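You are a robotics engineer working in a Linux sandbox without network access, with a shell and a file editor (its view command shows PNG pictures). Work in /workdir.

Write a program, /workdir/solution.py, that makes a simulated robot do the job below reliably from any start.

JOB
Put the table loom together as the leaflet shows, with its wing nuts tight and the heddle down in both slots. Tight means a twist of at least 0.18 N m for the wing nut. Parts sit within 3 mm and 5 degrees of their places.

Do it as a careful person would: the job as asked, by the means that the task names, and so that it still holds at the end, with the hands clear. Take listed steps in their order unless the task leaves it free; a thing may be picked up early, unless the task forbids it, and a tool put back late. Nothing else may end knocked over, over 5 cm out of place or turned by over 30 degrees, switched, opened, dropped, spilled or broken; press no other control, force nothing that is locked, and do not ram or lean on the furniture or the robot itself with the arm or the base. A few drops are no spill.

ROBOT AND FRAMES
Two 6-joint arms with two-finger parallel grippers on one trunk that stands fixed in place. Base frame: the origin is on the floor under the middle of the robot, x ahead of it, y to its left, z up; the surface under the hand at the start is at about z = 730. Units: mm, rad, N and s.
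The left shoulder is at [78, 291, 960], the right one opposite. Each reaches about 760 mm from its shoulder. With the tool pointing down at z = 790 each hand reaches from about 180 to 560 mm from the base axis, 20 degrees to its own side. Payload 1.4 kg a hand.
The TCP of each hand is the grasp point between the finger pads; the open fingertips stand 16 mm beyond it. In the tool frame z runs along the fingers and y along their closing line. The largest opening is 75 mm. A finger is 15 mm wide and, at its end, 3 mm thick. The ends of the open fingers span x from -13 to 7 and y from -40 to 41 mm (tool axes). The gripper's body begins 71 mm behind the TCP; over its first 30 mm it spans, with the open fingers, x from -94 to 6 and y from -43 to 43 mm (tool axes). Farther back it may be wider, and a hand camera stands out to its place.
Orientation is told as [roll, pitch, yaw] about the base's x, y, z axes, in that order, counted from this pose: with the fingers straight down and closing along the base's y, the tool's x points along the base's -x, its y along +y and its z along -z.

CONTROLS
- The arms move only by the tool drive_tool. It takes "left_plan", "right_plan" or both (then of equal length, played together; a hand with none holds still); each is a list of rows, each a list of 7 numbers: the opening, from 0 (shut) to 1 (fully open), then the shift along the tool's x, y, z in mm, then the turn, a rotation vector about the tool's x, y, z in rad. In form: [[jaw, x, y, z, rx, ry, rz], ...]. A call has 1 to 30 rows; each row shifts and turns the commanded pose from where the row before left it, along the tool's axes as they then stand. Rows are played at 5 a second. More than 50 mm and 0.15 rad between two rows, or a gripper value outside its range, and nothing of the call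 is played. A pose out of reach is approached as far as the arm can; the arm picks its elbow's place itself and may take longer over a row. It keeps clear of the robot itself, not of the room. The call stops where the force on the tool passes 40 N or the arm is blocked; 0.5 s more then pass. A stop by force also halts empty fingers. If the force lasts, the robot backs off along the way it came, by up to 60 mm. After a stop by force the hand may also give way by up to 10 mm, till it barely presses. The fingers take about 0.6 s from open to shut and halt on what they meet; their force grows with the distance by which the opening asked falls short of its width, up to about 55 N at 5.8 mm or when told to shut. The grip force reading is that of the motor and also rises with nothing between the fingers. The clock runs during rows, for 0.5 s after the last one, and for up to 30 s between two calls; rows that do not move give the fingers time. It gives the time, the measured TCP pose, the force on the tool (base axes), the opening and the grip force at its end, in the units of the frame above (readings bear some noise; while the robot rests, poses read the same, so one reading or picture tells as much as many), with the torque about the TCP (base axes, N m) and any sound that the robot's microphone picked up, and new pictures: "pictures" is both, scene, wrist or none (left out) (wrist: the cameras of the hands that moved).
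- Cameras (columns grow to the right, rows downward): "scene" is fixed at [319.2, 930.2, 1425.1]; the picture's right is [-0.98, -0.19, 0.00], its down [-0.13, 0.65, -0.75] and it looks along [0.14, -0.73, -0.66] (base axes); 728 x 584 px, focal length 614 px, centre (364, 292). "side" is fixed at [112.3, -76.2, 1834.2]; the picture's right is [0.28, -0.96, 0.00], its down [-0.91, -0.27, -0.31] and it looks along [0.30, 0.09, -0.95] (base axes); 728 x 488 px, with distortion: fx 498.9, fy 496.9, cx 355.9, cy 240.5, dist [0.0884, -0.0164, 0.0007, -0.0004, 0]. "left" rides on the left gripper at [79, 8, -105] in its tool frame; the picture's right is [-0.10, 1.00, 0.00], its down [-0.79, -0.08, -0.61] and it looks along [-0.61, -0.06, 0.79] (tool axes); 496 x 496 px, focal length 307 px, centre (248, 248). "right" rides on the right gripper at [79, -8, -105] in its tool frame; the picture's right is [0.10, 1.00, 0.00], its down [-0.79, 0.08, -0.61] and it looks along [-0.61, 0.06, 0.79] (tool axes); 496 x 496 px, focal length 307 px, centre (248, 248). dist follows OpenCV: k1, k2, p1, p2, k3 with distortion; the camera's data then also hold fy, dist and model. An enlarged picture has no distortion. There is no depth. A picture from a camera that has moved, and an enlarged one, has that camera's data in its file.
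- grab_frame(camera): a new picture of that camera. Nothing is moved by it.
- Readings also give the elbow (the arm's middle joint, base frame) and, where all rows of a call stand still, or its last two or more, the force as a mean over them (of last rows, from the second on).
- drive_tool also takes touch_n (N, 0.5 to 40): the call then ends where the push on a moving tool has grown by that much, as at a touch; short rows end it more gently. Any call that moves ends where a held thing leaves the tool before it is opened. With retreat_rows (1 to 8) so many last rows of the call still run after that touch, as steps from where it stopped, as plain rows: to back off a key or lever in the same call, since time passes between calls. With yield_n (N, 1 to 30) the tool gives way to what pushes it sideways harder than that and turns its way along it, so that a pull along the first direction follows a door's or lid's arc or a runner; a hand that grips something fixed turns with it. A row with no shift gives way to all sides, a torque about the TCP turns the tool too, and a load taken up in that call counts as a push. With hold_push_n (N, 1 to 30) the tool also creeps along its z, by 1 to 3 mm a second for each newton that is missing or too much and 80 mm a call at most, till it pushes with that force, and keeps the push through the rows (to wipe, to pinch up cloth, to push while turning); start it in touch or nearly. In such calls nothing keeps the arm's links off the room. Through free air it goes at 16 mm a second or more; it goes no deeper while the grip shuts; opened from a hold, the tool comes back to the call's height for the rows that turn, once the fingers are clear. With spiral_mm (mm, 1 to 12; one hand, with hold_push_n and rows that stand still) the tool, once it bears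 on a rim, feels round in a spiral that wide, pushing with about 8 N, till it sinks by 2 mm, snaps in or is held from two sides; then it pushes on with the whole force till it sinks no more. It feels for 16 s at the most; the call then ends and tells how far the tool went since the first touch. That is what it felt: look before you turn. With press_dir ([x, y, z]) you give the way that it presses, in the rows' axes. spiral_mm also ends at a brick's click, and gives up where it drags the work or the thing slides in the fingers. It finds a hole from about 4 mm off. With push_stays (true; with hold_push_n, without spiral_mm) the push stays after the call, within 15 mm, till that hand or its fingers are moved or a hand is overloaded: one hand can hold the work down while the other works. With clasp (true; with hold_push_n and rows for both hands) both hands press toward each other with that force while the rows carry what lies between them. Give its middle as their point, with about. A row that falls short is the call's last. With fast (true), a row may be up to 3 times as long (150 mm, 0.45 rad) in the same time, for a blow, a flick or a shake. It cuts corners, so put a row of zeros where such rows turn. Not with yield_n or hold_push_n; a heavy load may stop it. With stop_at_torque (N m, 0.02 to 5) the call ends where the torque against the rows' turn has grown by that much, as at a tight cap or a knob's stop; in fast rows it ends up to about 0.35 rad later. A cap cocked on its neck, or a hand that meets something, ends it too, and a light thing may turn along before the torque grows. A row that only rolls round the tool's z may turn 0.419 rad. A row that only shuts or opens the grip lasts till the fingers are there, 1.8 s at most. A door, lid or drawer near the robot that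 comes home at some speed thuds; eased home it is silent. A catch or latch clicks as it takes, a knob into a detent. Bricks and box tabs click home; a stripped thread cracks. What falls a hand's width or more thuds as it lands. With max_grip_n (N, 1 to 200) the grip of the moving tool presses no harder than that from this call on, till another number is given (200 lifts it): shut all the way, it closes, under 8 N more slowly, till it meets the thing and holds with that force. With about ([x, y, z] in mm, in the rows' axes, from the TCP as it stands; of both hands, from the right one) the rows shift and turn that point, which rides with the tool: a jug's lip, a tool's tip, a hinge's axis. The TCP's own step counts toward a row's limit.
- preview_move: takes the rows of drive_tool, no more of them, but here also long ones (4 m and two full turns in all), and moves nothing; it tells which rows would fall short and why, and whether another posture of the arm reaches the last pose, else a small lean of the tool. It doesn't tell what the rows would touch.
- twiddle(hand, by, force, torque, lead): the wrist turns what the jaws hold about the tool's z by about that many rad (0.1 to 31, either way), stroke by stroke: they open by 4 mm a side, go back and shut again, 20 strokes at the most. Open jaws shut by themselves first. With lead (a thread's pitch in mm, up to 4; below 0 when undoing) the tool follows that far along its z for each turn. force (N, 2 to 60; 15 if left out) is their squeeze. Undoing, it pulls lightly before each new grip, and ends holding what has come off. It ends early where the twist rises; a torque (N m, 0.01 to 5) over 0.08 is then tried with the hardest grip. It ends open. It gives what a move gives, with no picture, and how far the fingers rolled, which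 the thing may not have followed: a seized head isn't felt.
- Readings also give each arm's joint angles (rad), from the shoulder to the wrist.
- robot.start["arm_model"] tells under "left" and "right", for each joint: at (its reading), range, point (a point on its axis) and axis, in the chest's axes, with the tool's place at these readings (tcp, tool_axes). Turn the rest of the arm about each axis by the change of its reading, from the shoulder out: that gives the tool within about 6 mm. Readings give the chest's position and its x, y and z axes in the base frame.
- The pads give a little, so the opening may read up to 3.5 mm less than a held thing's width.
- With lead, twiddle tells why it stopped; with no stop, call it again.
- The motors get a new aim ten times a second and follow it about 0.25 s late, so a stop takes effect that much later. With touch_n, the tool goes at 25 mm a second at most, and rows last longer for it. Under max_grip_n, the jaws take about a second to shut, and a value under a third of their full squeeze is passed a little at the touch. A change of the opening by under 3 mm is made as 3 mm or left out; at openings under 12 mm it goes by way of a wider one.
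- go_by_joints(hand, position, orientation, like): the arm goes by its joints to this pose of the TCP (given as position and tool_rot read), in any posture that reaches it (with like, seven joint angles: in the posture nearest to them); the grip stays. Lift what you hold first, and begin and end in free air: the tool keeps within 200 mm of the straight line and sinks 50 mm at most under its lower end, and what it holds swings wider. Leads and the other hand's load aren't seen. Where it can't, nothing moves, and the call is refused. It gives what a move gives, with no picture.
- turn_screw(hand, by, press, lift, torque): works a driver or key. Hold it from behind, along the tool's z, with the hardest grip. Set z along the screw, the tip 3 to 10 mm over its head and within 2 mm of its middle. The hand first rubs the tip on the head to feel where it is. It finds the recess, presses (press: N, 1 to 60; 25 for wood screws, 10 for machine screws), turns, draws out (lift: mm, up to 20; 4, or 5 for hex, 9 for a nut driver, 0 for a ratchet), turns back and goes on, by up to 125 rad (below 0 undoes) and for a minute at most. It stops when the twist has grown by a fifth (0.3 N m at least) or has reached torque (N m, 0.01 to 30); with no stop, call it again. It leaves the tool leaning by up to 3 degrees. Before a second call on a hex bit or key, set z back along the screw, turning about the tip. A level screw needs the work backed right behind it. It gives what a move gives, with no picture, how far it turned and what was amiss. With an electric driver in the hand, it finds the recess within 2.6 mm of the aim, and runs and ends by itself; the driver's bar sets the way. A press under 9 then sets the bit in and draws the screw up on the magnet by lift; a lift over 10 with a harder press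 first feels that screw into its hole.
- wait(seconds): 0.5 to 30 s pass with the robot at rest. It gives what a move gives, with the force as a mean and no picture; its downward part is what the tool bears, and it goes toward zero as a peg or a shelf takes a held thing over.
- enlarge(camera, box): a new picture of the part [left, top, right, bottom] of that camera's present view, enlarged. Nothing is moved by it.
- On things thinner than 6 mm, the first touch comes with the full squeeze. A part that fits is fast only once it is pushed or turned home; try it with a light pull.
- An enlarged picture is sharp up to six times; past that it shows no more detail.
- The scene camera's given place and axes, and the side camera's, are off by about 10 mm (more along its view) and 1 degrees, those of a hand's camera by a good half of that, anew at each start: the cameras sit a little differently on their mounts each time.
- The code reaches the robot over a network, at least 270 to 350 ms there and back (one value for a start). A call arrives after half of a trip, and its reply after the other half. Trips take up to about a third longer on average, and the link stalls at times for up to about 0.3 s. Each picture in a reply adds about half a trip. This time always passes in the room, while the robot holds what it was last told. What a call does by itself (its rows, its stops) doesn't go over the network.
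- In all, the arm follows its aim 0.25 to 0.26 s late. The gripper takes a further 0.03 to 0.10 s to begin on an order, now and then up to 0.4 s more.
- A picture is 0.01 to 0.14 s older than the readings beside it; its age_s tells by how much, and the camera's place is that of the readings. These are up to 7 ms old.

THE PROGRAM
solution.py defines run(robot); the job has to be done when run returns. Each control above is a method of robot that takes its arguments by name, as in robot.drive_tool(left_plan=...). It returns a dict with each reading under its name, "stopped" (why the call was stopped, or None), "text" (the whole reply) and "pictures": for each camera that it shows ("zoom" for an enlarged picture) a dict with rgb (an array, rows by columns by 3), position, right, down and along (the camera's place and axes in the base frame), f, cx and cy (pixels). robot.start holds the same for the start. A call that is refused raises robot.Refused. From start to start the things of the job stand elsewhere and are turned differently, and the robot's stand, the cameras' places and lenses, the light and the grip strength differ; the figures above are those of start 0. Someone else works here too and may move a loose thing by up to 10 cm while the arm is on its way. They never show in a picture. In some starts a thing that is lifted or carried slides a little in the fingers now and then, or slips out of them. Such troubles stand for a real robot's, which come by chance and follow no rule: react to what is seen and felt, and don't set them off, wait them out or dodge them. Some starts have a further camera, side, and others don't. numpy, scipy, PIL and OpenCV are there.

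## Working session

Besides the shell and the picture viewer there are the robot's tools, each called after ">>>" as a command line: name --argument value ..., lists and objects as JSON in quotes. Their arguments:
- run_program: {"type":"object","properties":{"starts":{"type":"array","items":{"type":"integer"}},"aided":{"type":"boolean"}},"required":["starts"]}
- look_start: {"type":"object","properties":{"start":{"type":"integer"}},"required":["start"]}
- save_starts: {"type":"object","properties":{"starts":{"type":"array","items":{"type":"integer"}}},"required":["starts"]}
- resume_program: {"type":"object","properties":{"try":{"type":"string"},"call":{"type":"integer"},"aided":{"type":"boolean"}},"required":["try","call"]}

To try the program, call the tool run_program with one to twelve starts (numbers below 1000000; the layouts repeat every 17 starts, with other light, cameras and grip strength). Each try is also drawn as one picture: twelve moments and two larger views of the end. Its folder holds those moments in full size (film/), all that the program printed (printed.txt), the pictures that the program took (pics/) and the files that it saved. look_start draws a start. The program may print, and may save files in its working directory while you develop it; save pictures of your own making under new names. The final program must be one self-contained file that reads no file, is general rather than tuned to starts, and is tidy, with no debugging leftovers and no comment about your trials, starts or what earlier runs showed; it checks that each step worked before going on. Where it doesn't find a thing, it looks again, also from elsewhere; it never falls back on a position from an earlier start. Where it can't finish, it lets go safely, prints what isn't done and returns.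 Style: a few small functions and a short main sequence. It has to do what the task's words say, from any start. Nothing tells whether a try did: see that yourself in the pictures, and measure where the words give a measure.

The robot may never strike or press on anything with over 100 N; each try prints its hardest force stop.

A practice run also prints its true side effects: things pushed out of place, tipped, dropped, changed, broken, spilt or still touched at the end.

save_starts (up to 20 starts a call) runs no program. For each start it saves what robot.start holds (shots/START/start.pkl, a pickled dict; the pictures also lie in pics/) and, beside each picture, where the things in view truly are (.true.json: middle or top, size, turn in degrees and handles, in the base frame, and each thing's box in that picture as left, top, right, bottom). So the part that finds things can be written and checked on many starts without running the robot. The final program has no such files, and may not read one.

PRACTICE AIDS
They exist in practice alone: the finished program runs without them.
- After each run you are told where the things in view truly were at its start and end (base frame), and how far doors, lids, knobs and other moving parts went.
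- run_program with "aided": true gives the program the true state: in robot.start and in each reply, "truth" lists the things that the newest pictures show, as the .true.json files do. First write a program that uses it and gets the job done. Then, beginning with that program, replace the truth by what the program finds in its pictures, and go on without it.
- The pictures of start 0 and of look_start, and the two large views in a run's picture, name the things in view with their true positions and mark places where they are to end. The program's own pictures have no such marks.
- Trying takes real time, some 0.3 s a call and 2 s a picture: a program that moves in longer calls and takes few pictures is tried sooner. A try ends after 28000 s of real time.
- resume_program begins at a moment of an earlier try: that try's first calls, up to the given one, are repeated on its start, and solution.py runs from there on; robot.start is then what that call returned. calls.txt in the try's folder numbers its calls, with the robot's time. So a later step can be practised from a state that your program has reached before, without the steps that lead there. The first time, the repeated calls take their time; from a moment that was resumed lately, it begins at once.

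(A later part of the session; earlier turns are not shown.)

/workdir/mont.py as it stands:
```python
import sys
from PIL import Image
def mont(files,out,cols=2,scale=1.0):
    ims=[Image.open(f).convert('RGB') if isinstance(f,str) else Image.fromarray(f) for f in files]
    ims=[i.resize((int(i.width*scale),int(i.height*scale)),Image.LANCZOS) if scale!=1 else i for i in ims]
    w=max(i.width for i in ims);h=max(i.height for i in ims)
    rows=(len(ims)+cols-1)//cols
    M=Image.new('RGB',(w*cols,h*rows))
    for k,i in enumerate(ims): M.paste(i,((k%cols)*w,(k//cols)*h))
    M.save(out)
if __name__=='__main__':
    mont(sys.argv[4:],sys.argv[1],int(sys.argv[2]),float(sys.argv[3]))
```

>>> run_program --starts '[0]' --aided true

```text
start 0: the program ran to its end; ended at 107 s after 72 calls; force stops 0; side effects: none; picture: runs/004_start0/film.png
truly, at the start (base frame, mm): loom bed middle [427.0, 194.0, 770.0], turned -96.0 degrees; frame riser middle [474.0, 21.0, 737.0], turned 82.0 degrees; frame riser middle [318.0, -149.0, 737.0], turned 143.0 degrees; frame riser middle [478.0, -78.0, 737.0], turned -104.0 degrees; frame riser middle [400.0, -36.0, 737.0], turned -21.0 degrees; side rail middle [574.0, 489.0, 746.0], turned -81.0 degrees; side rail middle [568.0, 578.0, 746.0], turned -103.0 degrees; warp beam middle [563.0, 369.0, 741.0], turned -1.0 degrees; warp beam middle [482.0, 424.0, 741.0], turned 4.0 degrees; heddle block middle [411.0, 13.0, 751.0], turned 89.0 degrees; heddle block middle [531.0, -130.0, 751.0], turned -89.0 degrees; rigid heddle middle [634.0, 206.0, 772.0], turned -67.0 degrees; wound shuttle middle [383.0, -288.0, 739.0], turned -173.0 degrees; wing nut middle [619.0, 37.0, 739.0], turned 157.0 degrees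; wing nut middle [755.0, -104.0, 739.0], turned 136.0 degrees; wing nut middle [385.0, -177.0, 739.0], turned -39.0 degrees
truly, at the end (base frame, mm): loom bed middle [427.0, 194.0, 770.0], turned -96.0 degrees; frame riser middle [474.0, 21.0, 737.0], turned 82.0 degrees; frame riser middle [318.0, -149.0, 737.0], turned 143.0 degrees; frame riser middle [478.0, -78.0, 737.0], turned -104.0 degrees; frame riser middle [400.0, -36.0, 737.0], turned -21.0 degrees; side rail middle [574.0, 489.0, 746.0], turned -81.0 degrees; side rail middle [568.0, 578.0, 746.0], turned -103.0 degrees; warp beam middle [563.0, 369.0, 741.0], turned -1.0 degrees; warp beam middle [482.0, 424.0, 741.0], turned 4.0 degrees; heddle block middle [411.0, 13.0, 751.0], turned 89.0 degrees; heddle block middle [531.0, -130.0, 751.0], turned -89.0 degrees; rigid heddle middle [634.0, 206.0, 772.0], turned -67.0 degrees; wound shuttle middle [383.0, -288.0, 739.0], turned -173.0 degrees; wing nut middle [619.0, 37.0, 739.0], turned 157.0 degrees; wing nut middle [755.0, -104.0, 739.0], turned 136.0 degrees; wing nut middle [385.0, -177.0, 739.0], turned -39.0 degrees
2, 1.075, 1.581, 0.333] None 18.0
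[1, 0, 0, 0, 0, 0, 0.004]x1 66.8 [393.7, 164.5, 884.8] [0.007, -0.012, -0.018] [-1.3, 0.6, -0.2] [-0.06, -0.02, 0.01] 75.0 [0.351, 0.536, 0.0, 1.522, 1.075, 1.581, 0.333] None 18.2
[1, 0, 0, 0, 0, 0, -0.004]x1 68.0 [393.8, 164.5, 884.8] [0.007, -0.012, -0.019] [-2.0, 0.9, -1.8] [-0.01, -0.03, 0.03] 75.0 [0.351, 0.536, 0.0, 1.52, 1.075, 1.581, 0.333] None 18.7
[1, 0, 0, 0, 0, 0, -0.004]x1 69.1 [393.8, 164.5, 884.9] [0.007, -0.012, -0.018] [-1.0, 0.7, 0.0] [-0.03, 0.0, 0.03] 75.0 [0.351, 0.536, 0.0, 1.52, 1.075, 1.581, 0.335] None 18.9
[1, 0, 0, 0, 0, 0, -0.004]x1 70.3 [393.9, 164.4, 884.9] [0.007, -0.012, -0.018] [-1.5, 1.6, 0.1] [-0.03, -0.02, 0.01] 75.0 [0.351, 0.536, 0.0, 1.52, 1.075, 1.581, 0.335] None 19.2
[1, 0, 0, 0, 0, 0, -0.004]x1 71.4 [393.9, 164.4, 884.9] [0.007, -0.012, -0.018] [-0.8, 1.1, -0.4] [0.0, 0.02, 0.0] 75.0 [0.351, 0.536, 0.0, 1.52, 1.075, 1.581, 0.335] None 19.5
[1, 0, 0, 0, 0, 0, -0.004]x1 72.4 [393.9, 163.7, 885.0] [0.007, -0.012, -0.012] [0.6, 1.1, -0.7] [-0.02, 0.05, -0.02] 75.0 [0.353, 0.536, 0.0, 1.52, 1.075, 1.581, 0.34] None 19.7
[1, 0, 0, 0, 0, 0, -0.004]x1 73.6 [393.9, 163.7, 885.0] [0.007, -0.012, -0.012] [-1.1, 0.1, -1.3] [-0.03, -0.02, -0.07] 75.0 [0.353, 0.536, 0.0, 1.52, 1.075, 1.581, 0.34] None 20.2
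[0.32, 0, 0, 0, 0, 0, 0]x3 75.5 [393.9, 163.6, 885.0] [0.007, -0.014, -0.01] [0.3, 0.3, -0.1] [-0.03, 0.01, -0.01] 24.4 [0.353, 0.536, 0.0, 1.52, 1.075, 1.581, 0.342] None 21.0
[0.0, 0, 0, 0, 0, 0, 0]x3 77.4 [393.6, 163.9, 886.2] [0.009, -0.011, -0.008] [-1.3, 0.6, -0.8] [0.03, 0.02, 0.02] 0.0 [0.351, 0.536, 0.0, 1.515, 1.082, 1.581, 0.344] None 21.9
2.48 times; it has an f, cx and cy of its own {'position': array([313.8, 170.8, 989.3]), 'right': array([0.11, 0.99, 0.01]), 'down': array([ 0.78, -0.09,  0.62]), 'along': array([ 0.62, -0.06, -0.79]), 'f': 761.0, 'cx': 248.0, 'cy': 342.2, 'age_s': 0.051} 22.4
taken 23.3
left hand would fall short: row 1 (row 1: joint 4 at its end (1 is at the shoulder); short by 189.0 mm and 0.0 rad; no clear posture reaches the last pose from here) dict_keys(['stopped', 'text', 'left hand would fall short', 'truth', 'pictures'])
wait 99.9 [393.9, 163.6, 886.4] [0.007, -0.012, -0.008] [-0.4, 0.9, -1.0] [0.0, -0.03, 0.01] 0.0 [0.353, 0.536, 0.0, 1.515, 1.082, 1.581, 0.344] None 27.6
[1, 0, 0, 0, 0, 0, 0.1]x30 106.9 [393.4, 162.7, 886.4] [0.009, -0.011, -0.008] [-0.3, 1.2, -0.2] [0.01, -0.01, -0.03] 74.5 [0.354, 0.538, 0.0, 1.513, 1.086, 1.581, 0.346] None 29.5
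```

```bash
cd /workdir; cut -c1-230 runs/004_start0/printed.txt | sed 's/\[1, /[/'| head -90; ls runs/004_start0/pics; P=runs/004_start0/pics; python3 mont.py tmp/a.png 2 1.4 $(ls $P/*left.png | tail -3) $(ls $P/*zoom.png)
```

```text
start 0.0 [292.6, 162.8, 984.6] [0.007, -0.008, -0.005] [0.1, 0.2, -0.1] [0.0, 0.0, 0.0] 75.0 [0.466, 0.134, 0.0, 1.66, 1.34, 1.58, 0.461] None 0.0
[0, 0, 0, 0, 0, 0]x2 1.1 [292.7, 162.7, 984.6] [0.007, -0.008, -0.005] [0.4, -0.3, 0.8] [-0.04, -0.02, 0.01] 75.0 [0.466, 0.134, 0.0, 1.66, 1.34, 1.581, 0.461] None 0.3
clock: 1.1
left_position: [292.7, 162.7, 984.6]
left_tool_rot: [0.007, -0.008, -0.005]
left_force: [0.4, -0.3, 0.8]
left_mean force: [0.01, -0.03, -0.26]
left_wrist_torque: [-0.04, -0.02, 0.01]
left_finger_gap: 75.0
left_gripper_force: 0.0
left_joint angles: [0.466, 0.134, 0.0, 1.66, 1.34, 1.581, 0.461]
left_elbow: [110.0, 274.9, 1222.1]
right_position: [282.4, -432.8, 988.5]
right_tool_rot: [-0.016, 0.005, -0.004]
right_force: [0.0, -0.6, 0.1]
right_mean force: [-0.05, 0.3, 0.17]
right_wrist_torque: [0.01, 0.02, -0.03]
right_finger_gap: 75.0
right_gripper_force: 0.0
right_joint angles: [-0.454, 0.096, 0.0, 1.693, 1.353, 1.587, -0.45]
right_elbow: [101.0, -320.2, 1222.9]
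left joints allow a turn about the tool's z of: [2.618, -1.571]
chest position: [0.1, -0.0, 959.9]
chest axes: [[1.0, 0.0, 0.0], [0.0, 1.0, 0.0], [0.0, 0.0, 1.0]]
dict_keys(['stopped', 'text', 'clock', 'left_position', 'left_tool_rot', 'left_force', 'left_mean force', 'left_wrist_torque', 'left_finger_gap', 'left_gripper_force', 'left_joint angles', 'left_elbow', 'right_position', 'right_to
[-25, 0, 0, 0, 0, 0]x4 2.9 [391.7, 162.0, 986.8] [0.005, -0.017, 0.0] [-8.6, 3.1, -4.1] [-0.03, -0.12, 0.02] 75.0 [0.358, 0.501, 0.0, 1.164, 1.461, 1.581, 0.356] None 0.8
[0, 0, 0, 0, 0, 0]x2 4.2 [392.1, 162.0, 986.8] [0.005, -0.019, 0.0] [-4.6, 1.7, -2.6] [0.0, -0.09, 0.03] 75.0 [0.356, 0.503, 0.0, 1.162, 1.459, 1.581, 0.356] None 1.1
[0, 0, 25, 0, 0, 0]x4 6.0 [394.0, 161.5, 890.9] [0.004, -0.021, 0.0] [1.1, -1.1, 1.7] [0.03, 0.04, 0.04] 75.0 [0.356, 0.525, 0.0, 1.51, 1.087, 1.581, 0.356] None 1.4
[0, 0, 0, 0, 0, 0]x2 7.2 [393.9, 161.6, 890.9] [0.004, -0.021, 0.0] [0.3, -0.4, 1.5] [0.02, 0.03, 0.02] 75.0 [0.356, 0.525, 0.0, 1.51, 1.087, 1.581, 0.356] None 2.2
[1.0, 0, 0, 0, 0, 0]x1 8.5 [393.6, 161.8, 890.5] [0.005, -0.019, 0.0] [0.3, -1.2, 1.9] [0.03, 0.04, 0.04] 75.0 [0.356, 0.525, 0.0, 1.513, 1.087, 1.581, 0.356] None 2.4
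[1.0, 0, 0, 0, 0, 0]x1 9.6 [392.0, 162.3, 889.1] [0.007, -0.014, 0.0] [1.1, -0.6, 0.7] [0.03, 0.04, 0.05] 75.0 [0.356, 0.525, 0.0, 1.518, 1.087, 1.581, 0.356] None 2.7
[1.0, 0, 0, 0, 0, 0]x1 10.7 [391.4, 162.5, 888.3] [0.007, -0.012, 0.0] [2.2, -0.8, 1.0] [0.03, 0.03, 0.02] 75.0 [0.356, 0.525, 0.0, 1.522, 1.084, 1.581, 0.356] None 2.9
[1.0, 0, 0, 0, 0, 0]x1 11.8 [390.2, 162.7, 887.3] [0.009, -0.009, 0.0] [2.1, -1.3, 0.9] [0.04, 0.06, 0.06] 75.0 [0.356, 0.525, 0.0, 1.527, 1.082, 1.581, 0.356] None 3.2
[1.0, 0, 0, 0, 0, 0]x1 12.9 [389.0, 163.4, 886.0] [0.011, -0.005, 0.0] [2.4, -1.0, 0.6] [0.01, 0.04, 0.05] 75.0 [0.356, 0.525, 0.0, 1.534, 1.08, 1.581, 0.356] None 3.6
[1.0, 0, 0, 0, 0, 0]x1 14.0 [388.0, 163.2, 884.9] [0.011, -0.004, -0.002] [2.8, -1.0, 0.8] [0.0, 0.02, 0.02] 75.0 [0.358, 0.525, 0.0, 1.539, 1.079, 1.581, 0.356] None 3.9
[1.0, 0, 0, 0, 0, 0]x1 15.1 [387.2, 163.4, 884.5] [0.012, 0.0, -0.002] [3.0, -1.2, 0.5] [0.05, 0.05, 0.01] 75.0 [0.358, 0.524, 0.0, 1.543, 1.079, 1.581, 0.356] None 4.1
[1.0, 0, 0, 0, 0, 0]x1 16.2 [385.6, 163.7, 883.0] [0.012, 0.004, -0.004] [5.0, -1.7, 0.0] [0.03, 0.03, -0.03] 75.0 [0.36, 0.524, 0.0, 1.55, 1.075, 1.581, 0.356] None 4.4
[-1.0, 0, 0, 0, 0, 0]x1 17.3 [385.7, 163.9, 882.9] [0.012, 0.004, -0.002] [2.8, -0.4, -0.6] [0.05, 0.0, 0.0] 75.0 [0.358, 0.524, 0.0, 1.55, 1.075, 1.581, 0.356] None 4.7
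[-1.0, 0, 0, 0, 0, 0]x1 18.4 [385.6, 163.9, 882.8] [0.012, 0.004, -0.002] [0.6, -0.2, -1.4] [0.01, 0.0, 0.04] 75.0 [0.358, 0.524, 0.0, 1.55, 1.075, 1.581, 0.356] None 5.1
[-1.0, 0, 0, 0, 0, 0]x1 19.5 [385.8, 164.0, 882.9] [0.012, 0.004, -0.002] [-1.5, 0.4, -0.8] [0.01, -0.01, 0.01] 75.0 [0.358, 0.525, 0.0, 1.55, 1.075, 1.581, 0.356] None 5.4
[-1.0, 0, 0, 0, 0, 0]x1 20.5 [387.1, 163.5, 883.8] [0.01, -0.002, -0.002] [-3.0, 2.1, -1.2] [-0.02, -0.01, 0.04] 75.0 [0.356, 0.525, 0.0, 1.545, 1.075, 1.581, 0.356] None 5.6
[-1.0, 0, 0, 0, 0, 0]x1 21.6 [387.9, 163.0, 884.5] [0.01, -0.004, -0.002] [-6.2, 2.5, -1.4] [-0.01, -0.05, -0.01] 75.0 [0.358, 0.525, 0.0, 1.541, 1.077, 1.581, 0.356] None 5.9
[-1.0, 0, 0, 0, 0, 0]x1 22.7 [389.7, 163.2, 885.4] [0.009, -0.009, 0.0] [-1.7, 1.5, -1.1] [0.04, 0.0, 0.02] 75.0 [0.356, 0.525, 0.0, 1.536, 1.075, 1.581, 0.356] None 6.1
[-1.0, 0, 0, 0, 0, 0]x1 23.8 [391.6, 162.6, 886.7] [0.007, -0.014, 0.0] [-3.8, 0.5, -0.4] [-0.01, 0.0, 0.05] 75.0 [0.356, 0.525, 0.0, 1.529, 1.077, 1.581, 0.356] None 6.5
[-1.0, 0, 0, 0, 0, 0]x1 24.9 [392.7, 162.4, 887.3] [0.005, -0.017, 0.0] [-4.9, 2.0, 0.3] [-0.01, -0.03, 0.07] 75.0 [0.354, 0.527, 0.0, 1.524, 1.077, 1.581, 0.354] None 6.8
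[0, 1.0, 0, 0, 0, 0]x1 26.0 [392.9, 162.5, 887.3] [0.005, -0.017, 0.0] [-3.4, 0.6, 0.0] [0.01, -0.05, 0.05] 75.0 [0.354, 0.527, 0.0, 1.524, 1.077, 1.581, 0.354] None 7.1
[0, 1.0, 0, 0, 0, 0]x1 27.1 [393.3, 163.4, 887.1] [0.005, -0.017, 0.0] [-2.9, 0.7, -1.3] [0.01, -0.02, 0.04] 75.0 [0.353, 0.527, 0.0, 1.524, 1.077, 1.581, 0.351] None 7.4
[0, 1.0, 0, 0, 0, 0]x1 28.2 [394.1, 164.5, 887.2] [0.005, -0.019, -0.002] [1.6, -1.8, 0.8] [0.0, 0.03, 0.01] 75.0 [0.349, 0.527, 0.0, 1.524, 1.075, 1.581, 0.347] None 7.6
[0, 1.0, 0, 0, 0, 0]x1 29.3 [394.0, 164.7, 887.1] [0.006, -0.018, -0.002] [-1.1, 1.1, -0.3] [0.0, 0.0, 0.03] 75.0 [0.347, 0.527, 0.0, 1.524, 1.075, 1.581, 0.347] None 8.1
[0, 1.0, 0, 0, 0, 0]x1 30.4 [394.3, 166.1, 887.4] [0.006, -0.018, 0.0] [-0.1, -0.5, 0.3] [-0.01, -0.01, 0.02] 75.0 [0.346, 0.527, 0.0, 1.524, 1.075, 1.581, 0.344] None 8.3
[0, 1.0, 0, 0, 0, 0]x1 31.6 [394.7, 167.3, 887.1] [0.006, -0.018, 0.0] [-2.1, 0.3, 0.2] [-0.04, -0.03, 0.07] 75.0 [0.342, 0.527, 0.0, 1.524, 1.077, 1.581, 0.34] None 8.6
[0, 1.0, 0, 0, 0, 0]x1 32.7 [394.9, 168.0, 887.3] [0.006, -0.018, 0.0] [1.5, -0.7, 0.9] [0.02, -0.02, 0.05] 75.0 [0.34, 0.527, 0.0, 1.524, 1.075, 1.581, 0.339] None 8.8
[0, 1.0, 0, 0, 0, 0]x1 33.8 [395.1, 168.6, 887.2] [0.006, -0.018, 0.0] [0.5, -1.0, -0.8] [0.03, 0.07, 0.04] 75.0 [0.339, 0.527, 0.0, 1.524, 1.075, 1.581, 0.339] None 9.1
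[0, -1.0, 0, 0, 0, 0]x1 34.9 [395.1, 168.7, 887.2] [0.006, -0.018, 0.0] [0.9, 0.3, 0.8] [0.02, 0.02, 0.02] 75.0 [0.339, 0.527, 0.0, 1.524, 1.075, 1.581, 0.339] None 9.5
[0, -1.0, 0, 0, 0, 0]x1 35.9 [394.8, 168.3, 887.2] [0.006, -0.018, -0.002] [-0.2, -0.3, -0.3] [-0.01, -0.03, 0.02] 75.0 [0.34, 0.527, 0.0, 1.525, 1.077, 1.581, 0.339] None 9.8
[0, -1.0, 0, 0, 0, 0]x1 37.0 [394.8, 167.9, 887.2] [0.006, -0.018, -0.002] [2.2, -0.3, 0.4] [0.0, -0.01, 0.0] 75.0 [0.34, 0.527, 0.0, 1.525, 1.075, 1.581, 0.339] None 10.0
[0, -1.0, 0, 0, 0, 0]x1 38.1 [394.4, 167.0, 887.2] [0.006, -0.018, -0.004] [0.8, 1.0, -0.2] [-0.01, -0.02, -0.02] 75.0 [0.344, 0.527, 0.0, 1.525, 1.077, 1.581, 0.339] None 10.3
[0, -1.0, 0, 0, 0, 0]x1 39.2 [394.2, 166.9, 887.1] [0.006, -0.016, -0.004] [-2.7, 1.0, -0.8] [0.01, -0.01, -0.02] 75.0 [0.344, 0.527, 0.0, 1.524, 1.077, 1.581, 0.339] None 10.6
[0, -1.0, 0, 0, 0, 0]x1 40.3 [394.1, 166.6, 887.1] [0.005, -0.016, -0.005] [-3.0, 2.2, -0.4] [-0.02, -0.02, 0.01] 75.0 [0.344, 0.527, 0.0, 1.524, 1.077, 1.581, 0.339] None 11.0
[0, -1.0, 0, 0, 0, 0]x1 41.4 [394.0, 166.3, 887.1] [0.005, -0.016, -0.005] [-2.4, 1.8, -1.1] [-0.03, -0.04, -0.07] 75.0 [0.346, 0.527, 0.0, 1.524, 1.077, 1.581, 0.34] None 11.3
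[0, -1.0, 0, 0, 0, 0]x1 42.5 [393.7, 165.0, 886.9] [0.005, -0.016, -0.007] [-3.2, 1.6, -0.3] [0.01, -0.04, -0.04] 75.0 [0.349, 0.529, 0.0, 1.524, 1.077, 1.581, 0.34] None 11.5
[0, 0, 1.0, 0, 0, 0]x1 43.6 [393.7, 165.0, 886.9] [0.005, -0.016, -0.009] [-4.0, 0.4, -0.9] [-0.02, 0.0, -0.04] 75.0 [0.349, 0.529, 0.0, 1.524, 1.077, 1.581, 0.34] None 11.8
[0, 0, 1.0, 0, 0, 0]x1 44.8 [393.8, 164.7, 886.9] [0.005, -0.018, -0.009] [-1.6, 0.7, 0.1] [0.01, 0.01, 0.01] 75.0 [0.349, 0.529, 0.0, 1.524, 1.075, 1.581, 0.342] None 12.1
[0, 0, 1.0, 0, 0, 0]x1 45.9 [393.8, 164.6, 886.6] [0.005, -0.016, -0.009] [-2.3, 0.7, -0.7] [0.02, -0.01, -0.06] 75.0 [0.349, 0.529, 0.0, 1.524, 1.075, 1.581, 0.342] None 12.6
[0, 0, 1.0, 0, 0, 0]x1 47.0 [394.1, 164.1, 886.0] [0.005, -0.016, -0.009] [-4.2, 2.1, 0.1] [-0.01, 0.01, -0.03] 75.0 [0.351, 0.531, 0.0, 1.524, 1.073, 1.581, 0.342] None 12.9
[0, 0, 1.0, 0, 0, 0]x1 48.0 [394.3, 164.2, 886.0] [0.005, -0.018, -0.009] [-0.3, 0.6, 1.1] [0.01, 0.01, -0.03] 75.0 [0.349, 0.531, 0.0, 1.524, 1.073, 1.581, 0.342] None 13.2
[0, 0, 1.0, 0, 0, 0]x1 49.2 [394.6, 164.0, 885.1] [0.005, -0.019, -0.009] [0.1, 0.2, 1.9] [0.02, 0.05, -0.03] 75.0 [0.349, 0.532, 0.0, 1.524, 1.07, 1.581, 0.342] None 13.4
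[0, 0, 1.0, 0, 0, 0]x1 50.4 [395.4, 163.9, 883.7] [0.005, -0.019, -0.009] [0.0, 0.2, 1.6] [0.04, 0.06, -0.01] 75.0 [0.349, 0.536, 0.0, 1.524, 1.066, 1.581, 0.342] None 13.7
[0, 0, 1.0, 0, 0, 0]x1 51.4 [395.3, 163.9, 883.7] [0.005, -0.018, -0.009] [0.2, 0.7, 1.7] [0.02, 0.03, -0.04] 75.0 [0.349, 0.536, 0.0, 1.524, 1.066, 1.581, 0.342] None 14.2
[0, 0, -1.0, 0, 0, 0]x1 52.5 [395.3, 163.9, 883.6] [0.005, -0.018, -0.009] [0.6, 0.6, 1.8] [0.02, 0.08, -0.02] 75.0 [0.349, 0.536, 0.0, 1.524, 1.066, 1.581, 0.342] None 14.4
[0, 0, -1.0, 0, 0, 0]x1 53.6 [394.9, 163.9, 883.5] [0.005, -0.018, -0.009] [-0.1, 0.5, 1.2] [0.02, 0.0, -0.05] 75.0 [0.351, 0.536, 0.0, 1.525, 1.066, 1.581, 0.342] None 14.6
[0, 0, -1.0, 0, 0, 0]x1 54.7 [394.5, 164.2, 883.5] [0.005, -0.018, -0.009] [-1.2, 0.3, 0.1] [0.03, 0.02, 0.0] 75.0 [0.351, 0.536, 0.0, 1.525, 1.066, 1.581, 0.342] None 14.9
[0, 0, -1.0, 0, 0, 0]x1 55.8 [394.3, 164.2, 883.7] [0.005, -0.016, -0.009] [1.2, 0.3, -0.5] [0.03, -0.04, -0.03] 75.0 [0.351, 0.536, 0.0, 1.525, 1.068, 1.581, 0.342] None 15.1
[0, 0, -1.0, 0, 0, 0]x1 57.0 [394.4, 164.2, 883.6] [0.005, -0.016, -0.009] [-1.6, 1.5, -1.4] [0.0, -0.03, -0.05] 75.0 [0.351, 0.536, 0.0, 1.525, 1.068, 1.581, 0.342] None 15.7
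[0, 0, -1.0, 0, 0, 0]x1 58.1 [394.0, 164.3, 883.8] [0.007, -0.014, -0.009] [-1.9, 1.7, -0.7] [-0.02, -0.05, -0.02] 75.0 [0.351, 0.536, 0.0, 1.524, 1.07, 1.581, 0.342] None 16.0
[0, 0, -1.0, 0, 0, 0]x1 59.2 [393.7, 164.1, 883.9] [0.007, -0.012, -0.008] [-2.5, 0.5, 0.3] [-0.02, -0.03, -0.02] 75.0 [0.351, 0.536, 0.0, 1.524, 1.072, 1.581, 0.342] None 16.2
[0, 0, -1.0, 0, 0, 0]x1 60.2 [393.5, 164.6, 884.6] [0.007, -0.011, -0.008] [-2.0, 1.7, -1.1] [-0.01, -0.04, -0.09] 75.0 [0.351, 0.536, 0.0, 1.522, 1.077, 1.581, 0.342] None 16.5
[0, 0, 0, 0, 0, 0.004]x1 61.4 [393.6, 164.5, 884.6] [0.007, -0.011, -0.008] [-2.0, 1.2, -0.9] [-0.02, -0.03, -0.04] 75.0 [0.351, 0.536, 0.0, 1.522, 1.077, 1.581, 0.342] None 16.8
[0, 0, 0, 0, 0, 0.004]x1 62.5 [393.7, 164.5, 884.7] [0.007, -0.012, -0.008] [-1.9, 0.8, -1.5] [-0.02, -0.07, -0.01] 75.0 [0.351, 0.536, 0.0, 1.522, 1.075, 1.581, 0.342] None 17.2
[0, 0, 0, 0, 0, 0.004]x1 63.5 [393.7, 164.5, 884.7] [0.007, -0.012, -0.01] [-1.5, 0.8, -0.6] [-0.01, -0.07, 0.02] 75.0 [0.351, 0.536, 0.0, 1.522, 1.075, 1.581, 0.34] None 17.5
[0, 0, 0, 0, 0, 0.004]x1 64.6 [393.7, 164.4, 884.7] [0.007, -0.012, -0.01] [-1.8, 0.0, 0.3] [-0.03, 0.01, 0.03] 75.0 [0.351, 0.536, 0.0, 1.522, 1.075, 1.581, 0.34] None 17.7
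[0, 0, 0, 0, 0, 0.004]x1 65.7 [393.7, 164.5, 884.7] [0.007, -0.012, -0.019] [-1.1, 1.1, -0.6] [-0.02, -0.04, 0.01] 75.0 [0.351, 0.536, 0.0, 1.522, 1.075, 1.581, 0.333] None 18.0
[0, 0, 0, 0, 0, 0.004]x1 66.8 [393.7, 164.5, 884.8] [0.007, -0.012, -0.018] [-1.3, 0.6, -0.2] [-0.06, -0.02, 0.01] 75.0 [0.351, 0.536, 0.0, 1.522, 1.075, 1.581, 0.333] None 18.2
[0, 0, 0, 0, 0, -0.004]x1 68.0 [393.8, 164.5, 884.8] [0.007, -0.012, -0.019] [-2.0, 0.9, -1.8] [-0.01, -0.03, 0.03] 75.0 [0.351, 0.536, 0.0, 1.52, 1.075, 1.581, 0.333] None 18.7
[0, 0, 0, 0, 0, -0.004]x1 69.1 [393.8, 164.5, 884.9] [0.007, -0.012, -0.018] [-1.0, 0.7, 0.0] [-0.03, 0.0, 0.03] 75.0 [0.351, 0.536, 0.0, 1.52, 1.075, 1.581, 0.335] None 18.9
[0, 0, 0, 0, 0, -0.004]x1 70.3 [393.9, 164.4, 884.9] [0.007, -0.012, -0.018] [-1.5, 1.6, 0.1] [-0.03, -0.02, 0.01] 75.0 [0.351, 0.536, 0.0, 1.52, 1.075, 1.581, 0.335] None 19.2
[0, 0, 0, 0, 0, -0.004]x1 71.4 [393.9, 164.4, 884.9] [0.007, -0.012, -0.018] [-0.8, 1.1, -0.4] [0.0, 0.02, 0.0] 75.0 [0.351, 0.536, 0.0, 1.52, 1.075, 1.581, 0.335] None 19.5
[0, 0, 0, 0, 0, -0.004]x1 72.4 [393.9, 163.7, 885.0] [0.007, -0.012, -0.012] [0.6, 1.1, -0.7] [-0.02, 0.05, -0.02] 75.0 [0.353, 0.536, 0.0, 1.52, 1.075, 1.581, 0.34] None 19.7
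[0, 0, 0, 0, 0, -0.004]x1 73.6 [393.9, 163.7, 885.0] [0.007, -0.012, -0.012] [-1.1, 0.1, -1.3] [-0.03, -0.02, -0.07] 75.0 [0.353, 0.536, 0.0, 1.52, 1.075, 1.581, 0.34] None 20.2
[0.32, 0, 0, 0, 0, 0, 0]x3 75.5 [393.9, 163.6, 885.0] [0.007, -0.014, -0.01] [0.3, 0.3, -0.1] [-0.03, 0.01, -0.01] 24.4 [0.353, 0.536, 0.0, 1.52, 1.075, 1.581, 0.342] None 21.0
000_left.json
000_left.png
000_right.json
000_right.png
000_scene.json
000_scene.png
000_side.json
000_side.png
006_left.json
006_left.png
079_left.json
079_left.png
080_left.json
080_left.png
081_zoom.json
081_zoom.png
083_scene.json
083_scene.png
```

View /workdir/tmp/a.png

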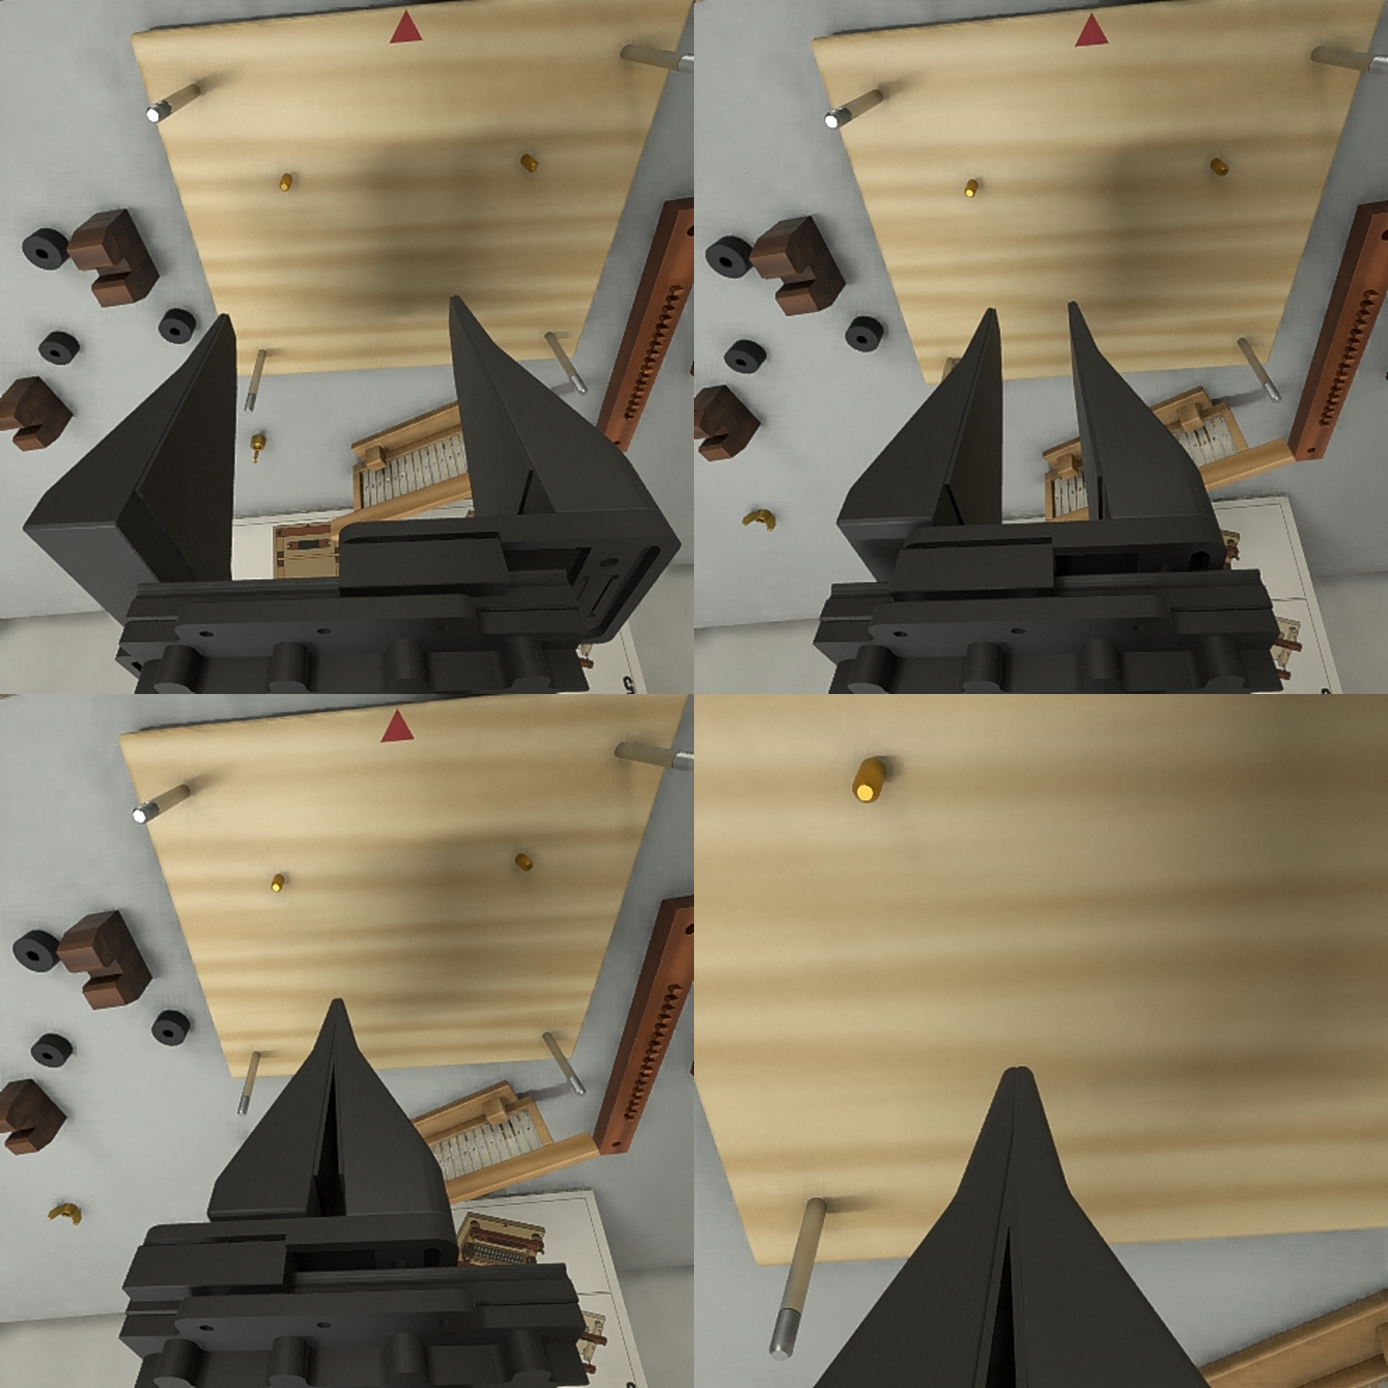

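```bash
mkdir -p /workdir/dev; cd /workdir/dev; cat > kin0.py <<'EOF'
import time, pickle
import numpy as np, cv2
from scipy.spatial.transform import Rotation
np.set_printoptions(precision=2,suppress=True,linewidth=200)
DOWN = np.diag([-1.0, 1.0, -1.0])
JOINTS = [0, 1, 3, 4, 5, 6]
def rot(v): return cv2.Rodrigues(np.asarray(v, float))[0]
def rotvec(R): return Rotation.from_matrix(R[:3, :3]).as_rotvec()
def frame(p=(0, 0, 0), R=np.eye(3)):
    T = np.eye(4); T[:3, :3], T[:3, 3] = R, p
    return T
def inv(T): return frame(-T[:3, :3].T @ T[:3, 3], T[:3, :3].T)
def apply(T, p): return np.asarray(p, float) @ T[:3, :3].T + T[:3, 3]
def wrap(a, period=2*np.pi): return (a + period/2) % period - period/2
def tool_rot(yaw, tilt=0.0): return rot([0,0,yaw]) @ rot([0,-tilt,0]) @ DOWN
class Chain:
    def __init__(self, start, side):
        m = start["arm_model"][side]
        chest = frame(start["chest position"], np.array(start["chest axes"]).T)
        self.at = np.array(m["at"])[JOINTS]
        self.range = np.array(m["range"])[JOINTS]
        self.point = apply(chest, np.array(m["point"])[JOINTS])
        self.axis = np.array(m["axis"])[JOINTS] @ chest[:3, :3].T
        self.axis /= np.linalg.norm(self.axis, axis=1)[:, None]
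        self.tool = chest @ frame(m["tcp"], Rotation.from_matrix(np.array(m["tool_axes"]).T).as_matrix())
    def links(self, q):
        T, out = np.eye(4), []
        for p, a, d in zip(self.point, self.axis, q - self.at):
            R = rot(a * d)
            T = T @ frame(p - R @ p, R)
            out.append(T)
        return out
    def fk(self, q): return self.links(q)[-1] @ self.tool
    def jac(self, q):
        L = self.links(q); T = L[-1] @ self.tool
        a = np.array([l[:3,:3] @ x for l, x in zip(L, self.axis)]); p = np.array([apply(l, x) for l, x in zip(L, self.point)])
        return T, np.hstack([np.cross(a, T[:3,3]-p), a]).T
    def ik(self, X, q=None):
        if q is None:
            d = X[:3,3]-self.point[0]; az=np.arctan2(d[1],d[0]); yaw=wrap(np.arctan2(-X[1,0],-X[0,0])-az)
            s=self.axis[0][2]
            q=np.array([s*az,0.7,1.2,1.1,np.pi/2,np.clip(-s*yaw,-2,2)])
        for _ in range(60):
            T,J=self.jac(q)
            e=np.r_[X[:3,3]-T[:3,3],200*rotvec(X[:3,:3]@T[:3,:3].T)]; J[3:]*=200
            if np.abs(e).max()<0.01: return q
            d=np.linalg.solve(J.T@J+25*np.eye(6),J.T@e)
            q=np.clip(q+d*min(1,0.4/np.abs(d).max()),*self.range.T)
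        return None
class Arm:
    def __init__(self, robot, side):
        self.robot,self.side=robot,side; self.chain=Chain(robot.start,side); self.jaw=1.0; self.read(robot.start)
    def read(self,r):
        s=self.side; self.r=r
        self.T=frame(r[s+'_position'],Rotation.from_euler('xyz',r[s+'_tool_rot']).as_matrix()@DOWN)
        self.q=np.array(r[s+'_joint angles'])[JOINTS]
    def play(self,poses,start=None,**k):
        rows=[];P=self.T if start is None else start
        for X in poses:
            D=inv(P)@X; rows.append([self.jaw,*D[:3,3],*rotvec(D)]); P=X
        rows=[[float(v) for v in r] for r in rows]
        for i in range(0,len(rows),30):
            last=i+30>=len(rows)
            self.read(self.robot.drive_tool(**{self.side+'_plan':rows[i:i+30]},**(k if last else {})))
            if self.r['stopped']: print('STOP',self.r['stopped']); break
        return self.r
    def goq(self,q,**k):
        A,B=self.chain.fk(self.q),self.chain.fk(q)
        n=int(max(np.linalg.norm(A[:3,3]-B[:3,3])/30,np.abs(q-self.q).max()/0.09,np.linalg.norm(rotvec(inv(A)@B))/0.09))+1
        return self.play([self.chain.fk(self.q+(q-self.q)*min(1,(i+1)/n)) for i in range(n+2)],start=A,**k)
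EOF
cat > t1.py <<'EOF'
def run(robot):
    T0=time.time()
    rng=np.random.default_rng(1)
    things=robot.start['truth']
    things=things if isinstance(things,list) else things['things']
    bed=[t for t in things if t['name']=='loom bed'][0]
    c=np.array(bed['centre']); log=[]
    arms=[Arm(robot,'left'),Arm(robot,'right')]
    def park(a):
        s=1 if a.side=='left' else -1
        a.goq(a.chain.ik(frame([270,s*480,1000],tool_rot(0.5*s))))
    for a in arms: a.jaw=0.0; park(a)
    for a in arms:
        n=0
        for tries in range(3000):
            yaw=rng.uniform(-2.2,2.2); tilt=rng.uniform(-0.35,0.45); h=rng.uniform(860,960)
            R=tool_rot(yaw,tilt)
            look=R@np.array([-0.45,0,0.89])
            aim=np.array([c[0],c[1],744])+np.r_[rng.uniform(-70,70,2),0]
            cam=aim+look*((h+100-744)/look[2])
            X=frame(cam-R@np.array([79,0,-105]),R)
            if X[2,3]<860 or cam[2]<900 or X[0,3]<200: continue
            q=a.chain.ik(X)
            if q is None or q[2]<0.3: continue
            if min(a.chain.fk(a.q+(q-a.q)*t)[2,3] for t in np.linspace(0,1,8))<850: continue
            r=a.goq(q,pictures='wrist')
            log.append(dict(side=a.side,q=a.q,T=a.T,want=q,pic=r['pictures'][a.side],F=r[a.side+'_force'],M=r[a.side+'_wrist_torque']))
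            n+=1
            if n>=22: break
        park(a)
        print(a.side,n,time.time()-T0)
    pickle.dump(dict(log=log,start={k:v for k,v in robot.start.items() if k!='pictures'},bed=bed),open('log.pkl','wb'))
    print(max(np.abs(arms[l['side']=='right'].chain.fk(l['q'])-l['T'])[:3,3].max() for l in log), T0, time.time())
EOF
cat kin0.py t1.py > ../solution.py
```

```text
(no output)
```

>>> run_program --starts '[7,15,10]' --aided true

```text
start 7: the program ran to its end; ended at 221 s after 54 calls; force stops 0; side effects: none; picture: runs/005_start7/film.png
truly, at the start (base frame, mm): loom bed middle [386.0, 69.0, 770.0], turned -92.0 degrees; frame riser middle [233.0, -81.0, 737.0], turned 20.0 degrees; frame riser middle [241.0, -342.0, 737.0], turned 165.0 degrees; frame riser middle [345.0, -237.0, 737.0], turned -68.0 degrees; frame riser middle [456.0, -203.0, 737.0], turned -109.0 degrees; side rail middle [399.0, 327.0, 746.0], turned 81.0 degrees; side rail middle [379.0, 262.0, 746.0], turned -95.0 degrees; warp beam middle [385.0, 478.0, 741.0], turned -169.0 degrees; warp beam middle [562.0, 331.0, 741.0], turned -82.0 degrees; heddle block middle [379.0, -125.0, 751.0], turned -103.0 degrees; heddle block middle [519.0, -189.0, 751.0], turned -172.0 degrees; rigid heddle middle [543.0, 63.0, 772.0], turned -89.0 degrees; wound shuttle middle [490.0, -324.0, 739.0], turned -130.0 degrees; wing nut middle [612.0, -72.0, 739.0], turned 139.0 degrees; wing nut middle [281.0, -209.0, 739.0], turned -47.0 degrees; wing nut middle [596.0, -183.0, 739.0], turned 62.0 degrees
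truly, at the end (base frame, mm): loom bed middle [386.0, 69.0, 770.0], turned -92.0 degrees; frame riser middle [233.0, -81.0, 737.0], turned 20.0 degrees; frame riser middle [241.0, -342.0, 737.0], turned 165.0 degrees; frame riser middle [345.0, -237.0, 737.0], turned -68.0 degrees; frame riser middle [456.0, -203.0, 737.0], turned -109.0 degrees; side rail middle [399.0, 327.0, 746.0], turned 81.0 degrees; side rail middle [379.0, 262.0, 746.0], turned -95.0 degrees; warp beam middle [385.0, 478.0, 741.0], turned -169.0 degrees; warp beam middle [562.0, 331.0, 741.0], turned -82.0 degrees; heddle block middle [379.0, -125.0, 751.0], turned -103.0 degrees; heddle block middle [519.0, -189.0, 751.0], turned -172.0 degrees; rigid heddle middle [543.0, 63.0, 772.0], turned -89.0 degrees; wound shuttle middle [490.0, -324.0, 739.0], turned -130.0 degrees; wing nut middle [612.0, -72.0, 739.0], turned 139.0 degrees; wing nut middle [281.0, -209.0, 739.0], turned -47.0 degrees; wing nut middle [596.0, -183.0, 739.0], turned 62.0 degrees
left 22 36.89361643791199
right 22 75.49412107467651
1.0549697347152005 1798209246.171707 1798209321.7369957

start 15: the program ran to its end; ended at 224 s after 54 calls; force stops 0; side effects: none; picture: runs/005_start15/film.png
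truly, at the start (base frame, mm): loom bed middle [370.0, 89.0, 770.0], turned -90.0 degrees; frame riser middle [273.0, -96.0, 737.0], turned -165.0 degrees; frame riser middle [347.0, -183.0, 737.0], turned -114.0 degrees; frame riser middle [438.0, -367.0, 737.0], turned 69.0 degrees; frame riser middle [411.0, -207.0, 737.0], turned 169.0 degrees; side rail middle [352.0, 393.0, 746.0], turned -88.0 degrees; side rail middle [313.0, 493.0, 746.0], turned -91.0 degrees; warp beam middle [361.0, 267.0, 741.0], turned 0.0 degrees; warp beam middle [337.0, 330.0, 741.0], turned -7.0 degrees; heddle block middle [275.0, -285.0, 751.0], turned -36.0 degrees; heddle block middle [222.0, -25.0, 751.0], turned 24.0 degrees; rigid heddle middle [536.0, 145.0, 772.0], turned -80.0 degrees; wound shuttle middle [542.0, -187.0, 739.0], turned -55.0 degrees; wing nut middle [302.0, -401.0, 739.0], turned -78.0 degrees; wing nut middle [417.0, -144.0, 739.0], turned -72.0 degrees; wing nut middle [366.0, -125.0, 739.0], turned -117.0 degrees
truly, at the end (base frame, mm): loom bed middle [370.0, 89.0, 770.0], turned -90.0 degrees; frame riser middle [273.0, -96.0, 737.0], turned -165.0 degrees; frame riser middle [347.0, -183.0, 737.0], turned -114.0 degrees; frame riser middle [438.0, -367.0, 737.0], turned 69.0 degrees; frame riser middle [411.0, -207.0, 737.0], turned 169.0 degrees; side rail middle [352.0, 393.0, 746.0], turned -88.0 degrees; side rail middle [313.0, 493.0, 746.0], turned -91.0 degrees; warp beam middle [361.0, 267.0, 741.0], turned 0.0 degrees; warp beam middle [337.0, 330.0, 741.0], turned -7.0 degrees; heddle block middle [275.0, -285.0, 751.0], turned -36.0 degrees; heddle block middle [222.0, -25.0, 751.0], turned 24.0 degrees; rigid heddle middle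 [536.0, 145.0, 772.0], turned -80.0 degrees; wound shuttle middle [542.0, -187.0, 739.0], turned -55.0 degrees; wing nut middle [302.0, -401.0, 739.0], turned -78.0 degrees; wing nut middle [417.0, -144.0, 739.0], turned -72.0 degrees; wing nut middle [366.0, -125.0, 739.0], turned -117.0 degrees
left 22 39.399574279785156
right 22 76.52559018135071
0.7806132622797577 1798209247.721762 1798209324.2674649

start 10: the program ran to its end; ended at 223 s after 53 calls; force stops 0; side effects: none; picture: runs/005_start10/film.png
truly, at the start (base frame, mm): loom bed middle [420.0, 125.0, 770.0], turned -90.0 degrees; frame riser middle [509.0, -255.0, 737.0], turned 110.0 degrees; frame riser middle [313.0, -268.0, 737.0], turned 156.0 degrees; frame riser middle [266.0, 68.0, 737.0], turned -72.0 degrees; frame riser middle [454.0, -280.0, 737.0], turned -87.0 degrees; side rail middle [405.0, 431.0, 746.0], turned -89.0 degrees; side rail middle [378.0, 486.0, 746.0], turned -92.0 degrees; warp beam middle [409.0, 310.0, 741.0], turned -169.0 degrees; warp beam middle [384.0, 382.0, 741.0], turned 3.0 degrees; heddle block middle [662.0, -15.0, 751.0], turned 159.0 degrees; heddle block middle [306.0, -105.0, 751.0], turned -9.0 degrees; rigid heddle middle [583.0, 121.0, 772.0], turned -91.0 degrees; wound shuttle middle [577.0, -149.0, 739.0], turned -76.0 degrees; wing nut middle [258.0, 163.0, 739.0], turned -18.0 degrees; wing nut middle [669.0, 208.0, 739.0], turned -92.0 degrees; wing nut middle [385.0, -190.0, 739.0], turned 109.0 degrees
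truly, at the end (base frame, mm): loom bed middle [420.0, 125.0, 770.0], turned -90.0 degrees; frame riser middle [509.0, -255.0, 737.0], turned 110.0 degrees; frame riser middle [313.0, -268.0, 737.0], turned 156.0 degrees; frame riser middle [266.0, 68.0, 737.0], turned -72.0 degrees; frame riser middle [454.0, -280.0, 737.0], turned -87.0 degrees; side rail middle [405.0, 431.0, 746.0], turned -89.0 degrees; side rail middle [378.0, 486.0, 746.0], turned -92.0 degrees; warp beam middle [409.0, 310.0, 741.0], turned -169.0 degrees; warp beam middle [384.0, 382.0, 741.0], turned 3.0 degrees; heddle block middle [662.0, -15.0, 751.0], turned 159.0 degrees; heddle block middle [306.0, -105.0, 751.0], turned -9.0 degrees; rigid heddle middle [583.0, 121.0, 772.0], turned -91.0 degrees; wound shuttle middle [577.0, -149.0, 739.0], turned -76.0 degrees; wing nut middle [258.0, 163.0, 739.0], turned -18.0 degrees; wing nut middle [669.0, 208.0, 739.0], turned -92.0 degrees; wing nut middle [385.0, -190.0, 739.0], turned 109.0 degrees
left 22 39.17545413970947
right 22 75.24543333053589
0.6272068582808288 1798209247.5317836 1798209322.7981544
```

```bash
ls /workdir/runs
```

```text
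002_start0
004_start0
005_start10
005_start15
005_start7
```

```bash
cd /workdir/dev; cat > t2.py <<'EOF'
def project(p,X):
    d=np.asarray(X,float)-p['position']
    return np.array([d@p['right'],d@p['down']])/(d@p['along'])*p['f']+[p['cx'],p['cy']]
def run(robot):
    things=robot.start['truth']
    things=things if isinstance(things,list) else things['things']
    log=[]
    arms=[Arm(robot,'left'),Arm(robot,'right')]
    def park(a):
        s=1 if a.side=='left' else -1
        a.goq(a.chain.ik(frame([270,s*480,1000],tool_rot(0.5*s))))
    def zoom(cam,p,X,half,tag,a=None):
        u=project(p,X); h,w=p['rgb'].shape[:2]; hw=half*w/h
        u=np.clip(u,[hw,half],[w-hw,h-half])
        r=robot.enlarge(camera=cam,box=[int(u[0]-hw),int(u[1]-half),int(u[0]+hw),int(u[1]+half)])
        log.append(dict(tag=tag,cam=cam,pic=r['pictures']['zoom'],T=a.T if a else None,gap=a.r[a.side+'_finger_gap'] if a else None))
    for a in arms: a.jaw=1.0; park(a)
    for cam in ('scene','side'):
        p=robot.grab_frame(camera=cam)['pictures'][cam]
        log.append(dict(tag='all',cam=cam,pic=p))
    # finger views
    a=arms[0]; ps=robot.start['pictures']['scene']
    for yaw in (0,1.57,-1.2):
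        r=a.goq(a.chain.ik(frame([380,400,880],tool_rot(yaw))))
        for cam in ('scene','side'):
            zoom(cam,robot.start['pictures'][cam],apply(a.T,[-10,0,-50]),80,'hand',a)
    for a in arms:
        s=1 if a.side=='left' else -1
        a.goq(a.chain.ik(frame([380,s*200,920],tool_rot(0))))
        for jaw in (1,0.6,0.3,0):
            a.jaw=jaw; r=a.play([a.T]*5,pictures='wrist'); p=r['pictures'][a.side]
            log.append(dict(tag='fing',cam=a.side,pic=p,T=a.T,gap=r[a.side+'_finger_gap']))
            zoom(a.side,p,apply(a.T,[-5,0,0]),110,'fingz',a)
        a.jaw=0; park(a)
    seen=set()
    for t in things:
        c=np.array(t['centre']); a=arms[int(c[1]<0)]
        if t['name'] in seen or t['name']=='loom bed': continue
        seen.add(t['name'])
        for yaw,tilt in ((0,0.2),(1.3,0.0),(-1.3,0.0),(0.6,0.6),(-0.6,0.6)):
            R=tool_rot(yaw,tilt); big=max(t['size'])>100
            X=frame(c-R@np.array([-0.35,0,0.93])*(300 if big else 230)-R@np.array([79,0,-105]),R)
            q=a.chain.ik(X)
            if q is None or X[2,3]<815: continue
            if min(a.chain.fk(a.q+(q-a.q)*s)[2,3] for s in np.linspace(0,1,8))<815: continue
            r=a.goq(q,pictures='wrist'); p=r['pictures'][a.side]
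            log.append(dict(tag=t['name']+' full',cam=a.side,pic=p,T=a.T,gap=0))
            zoom(a.side,p,c,150 if big else 62,t['name'],a)
        park(a)
    pickle.dump(dict(log=log,things=things,start={k:v for k,v in robot.start.items() if k!='pictures'}),open('log.pkl','wb'))
EOF
cat kin0.py t2.py > ../solution.py
```

```text
(no output)
```

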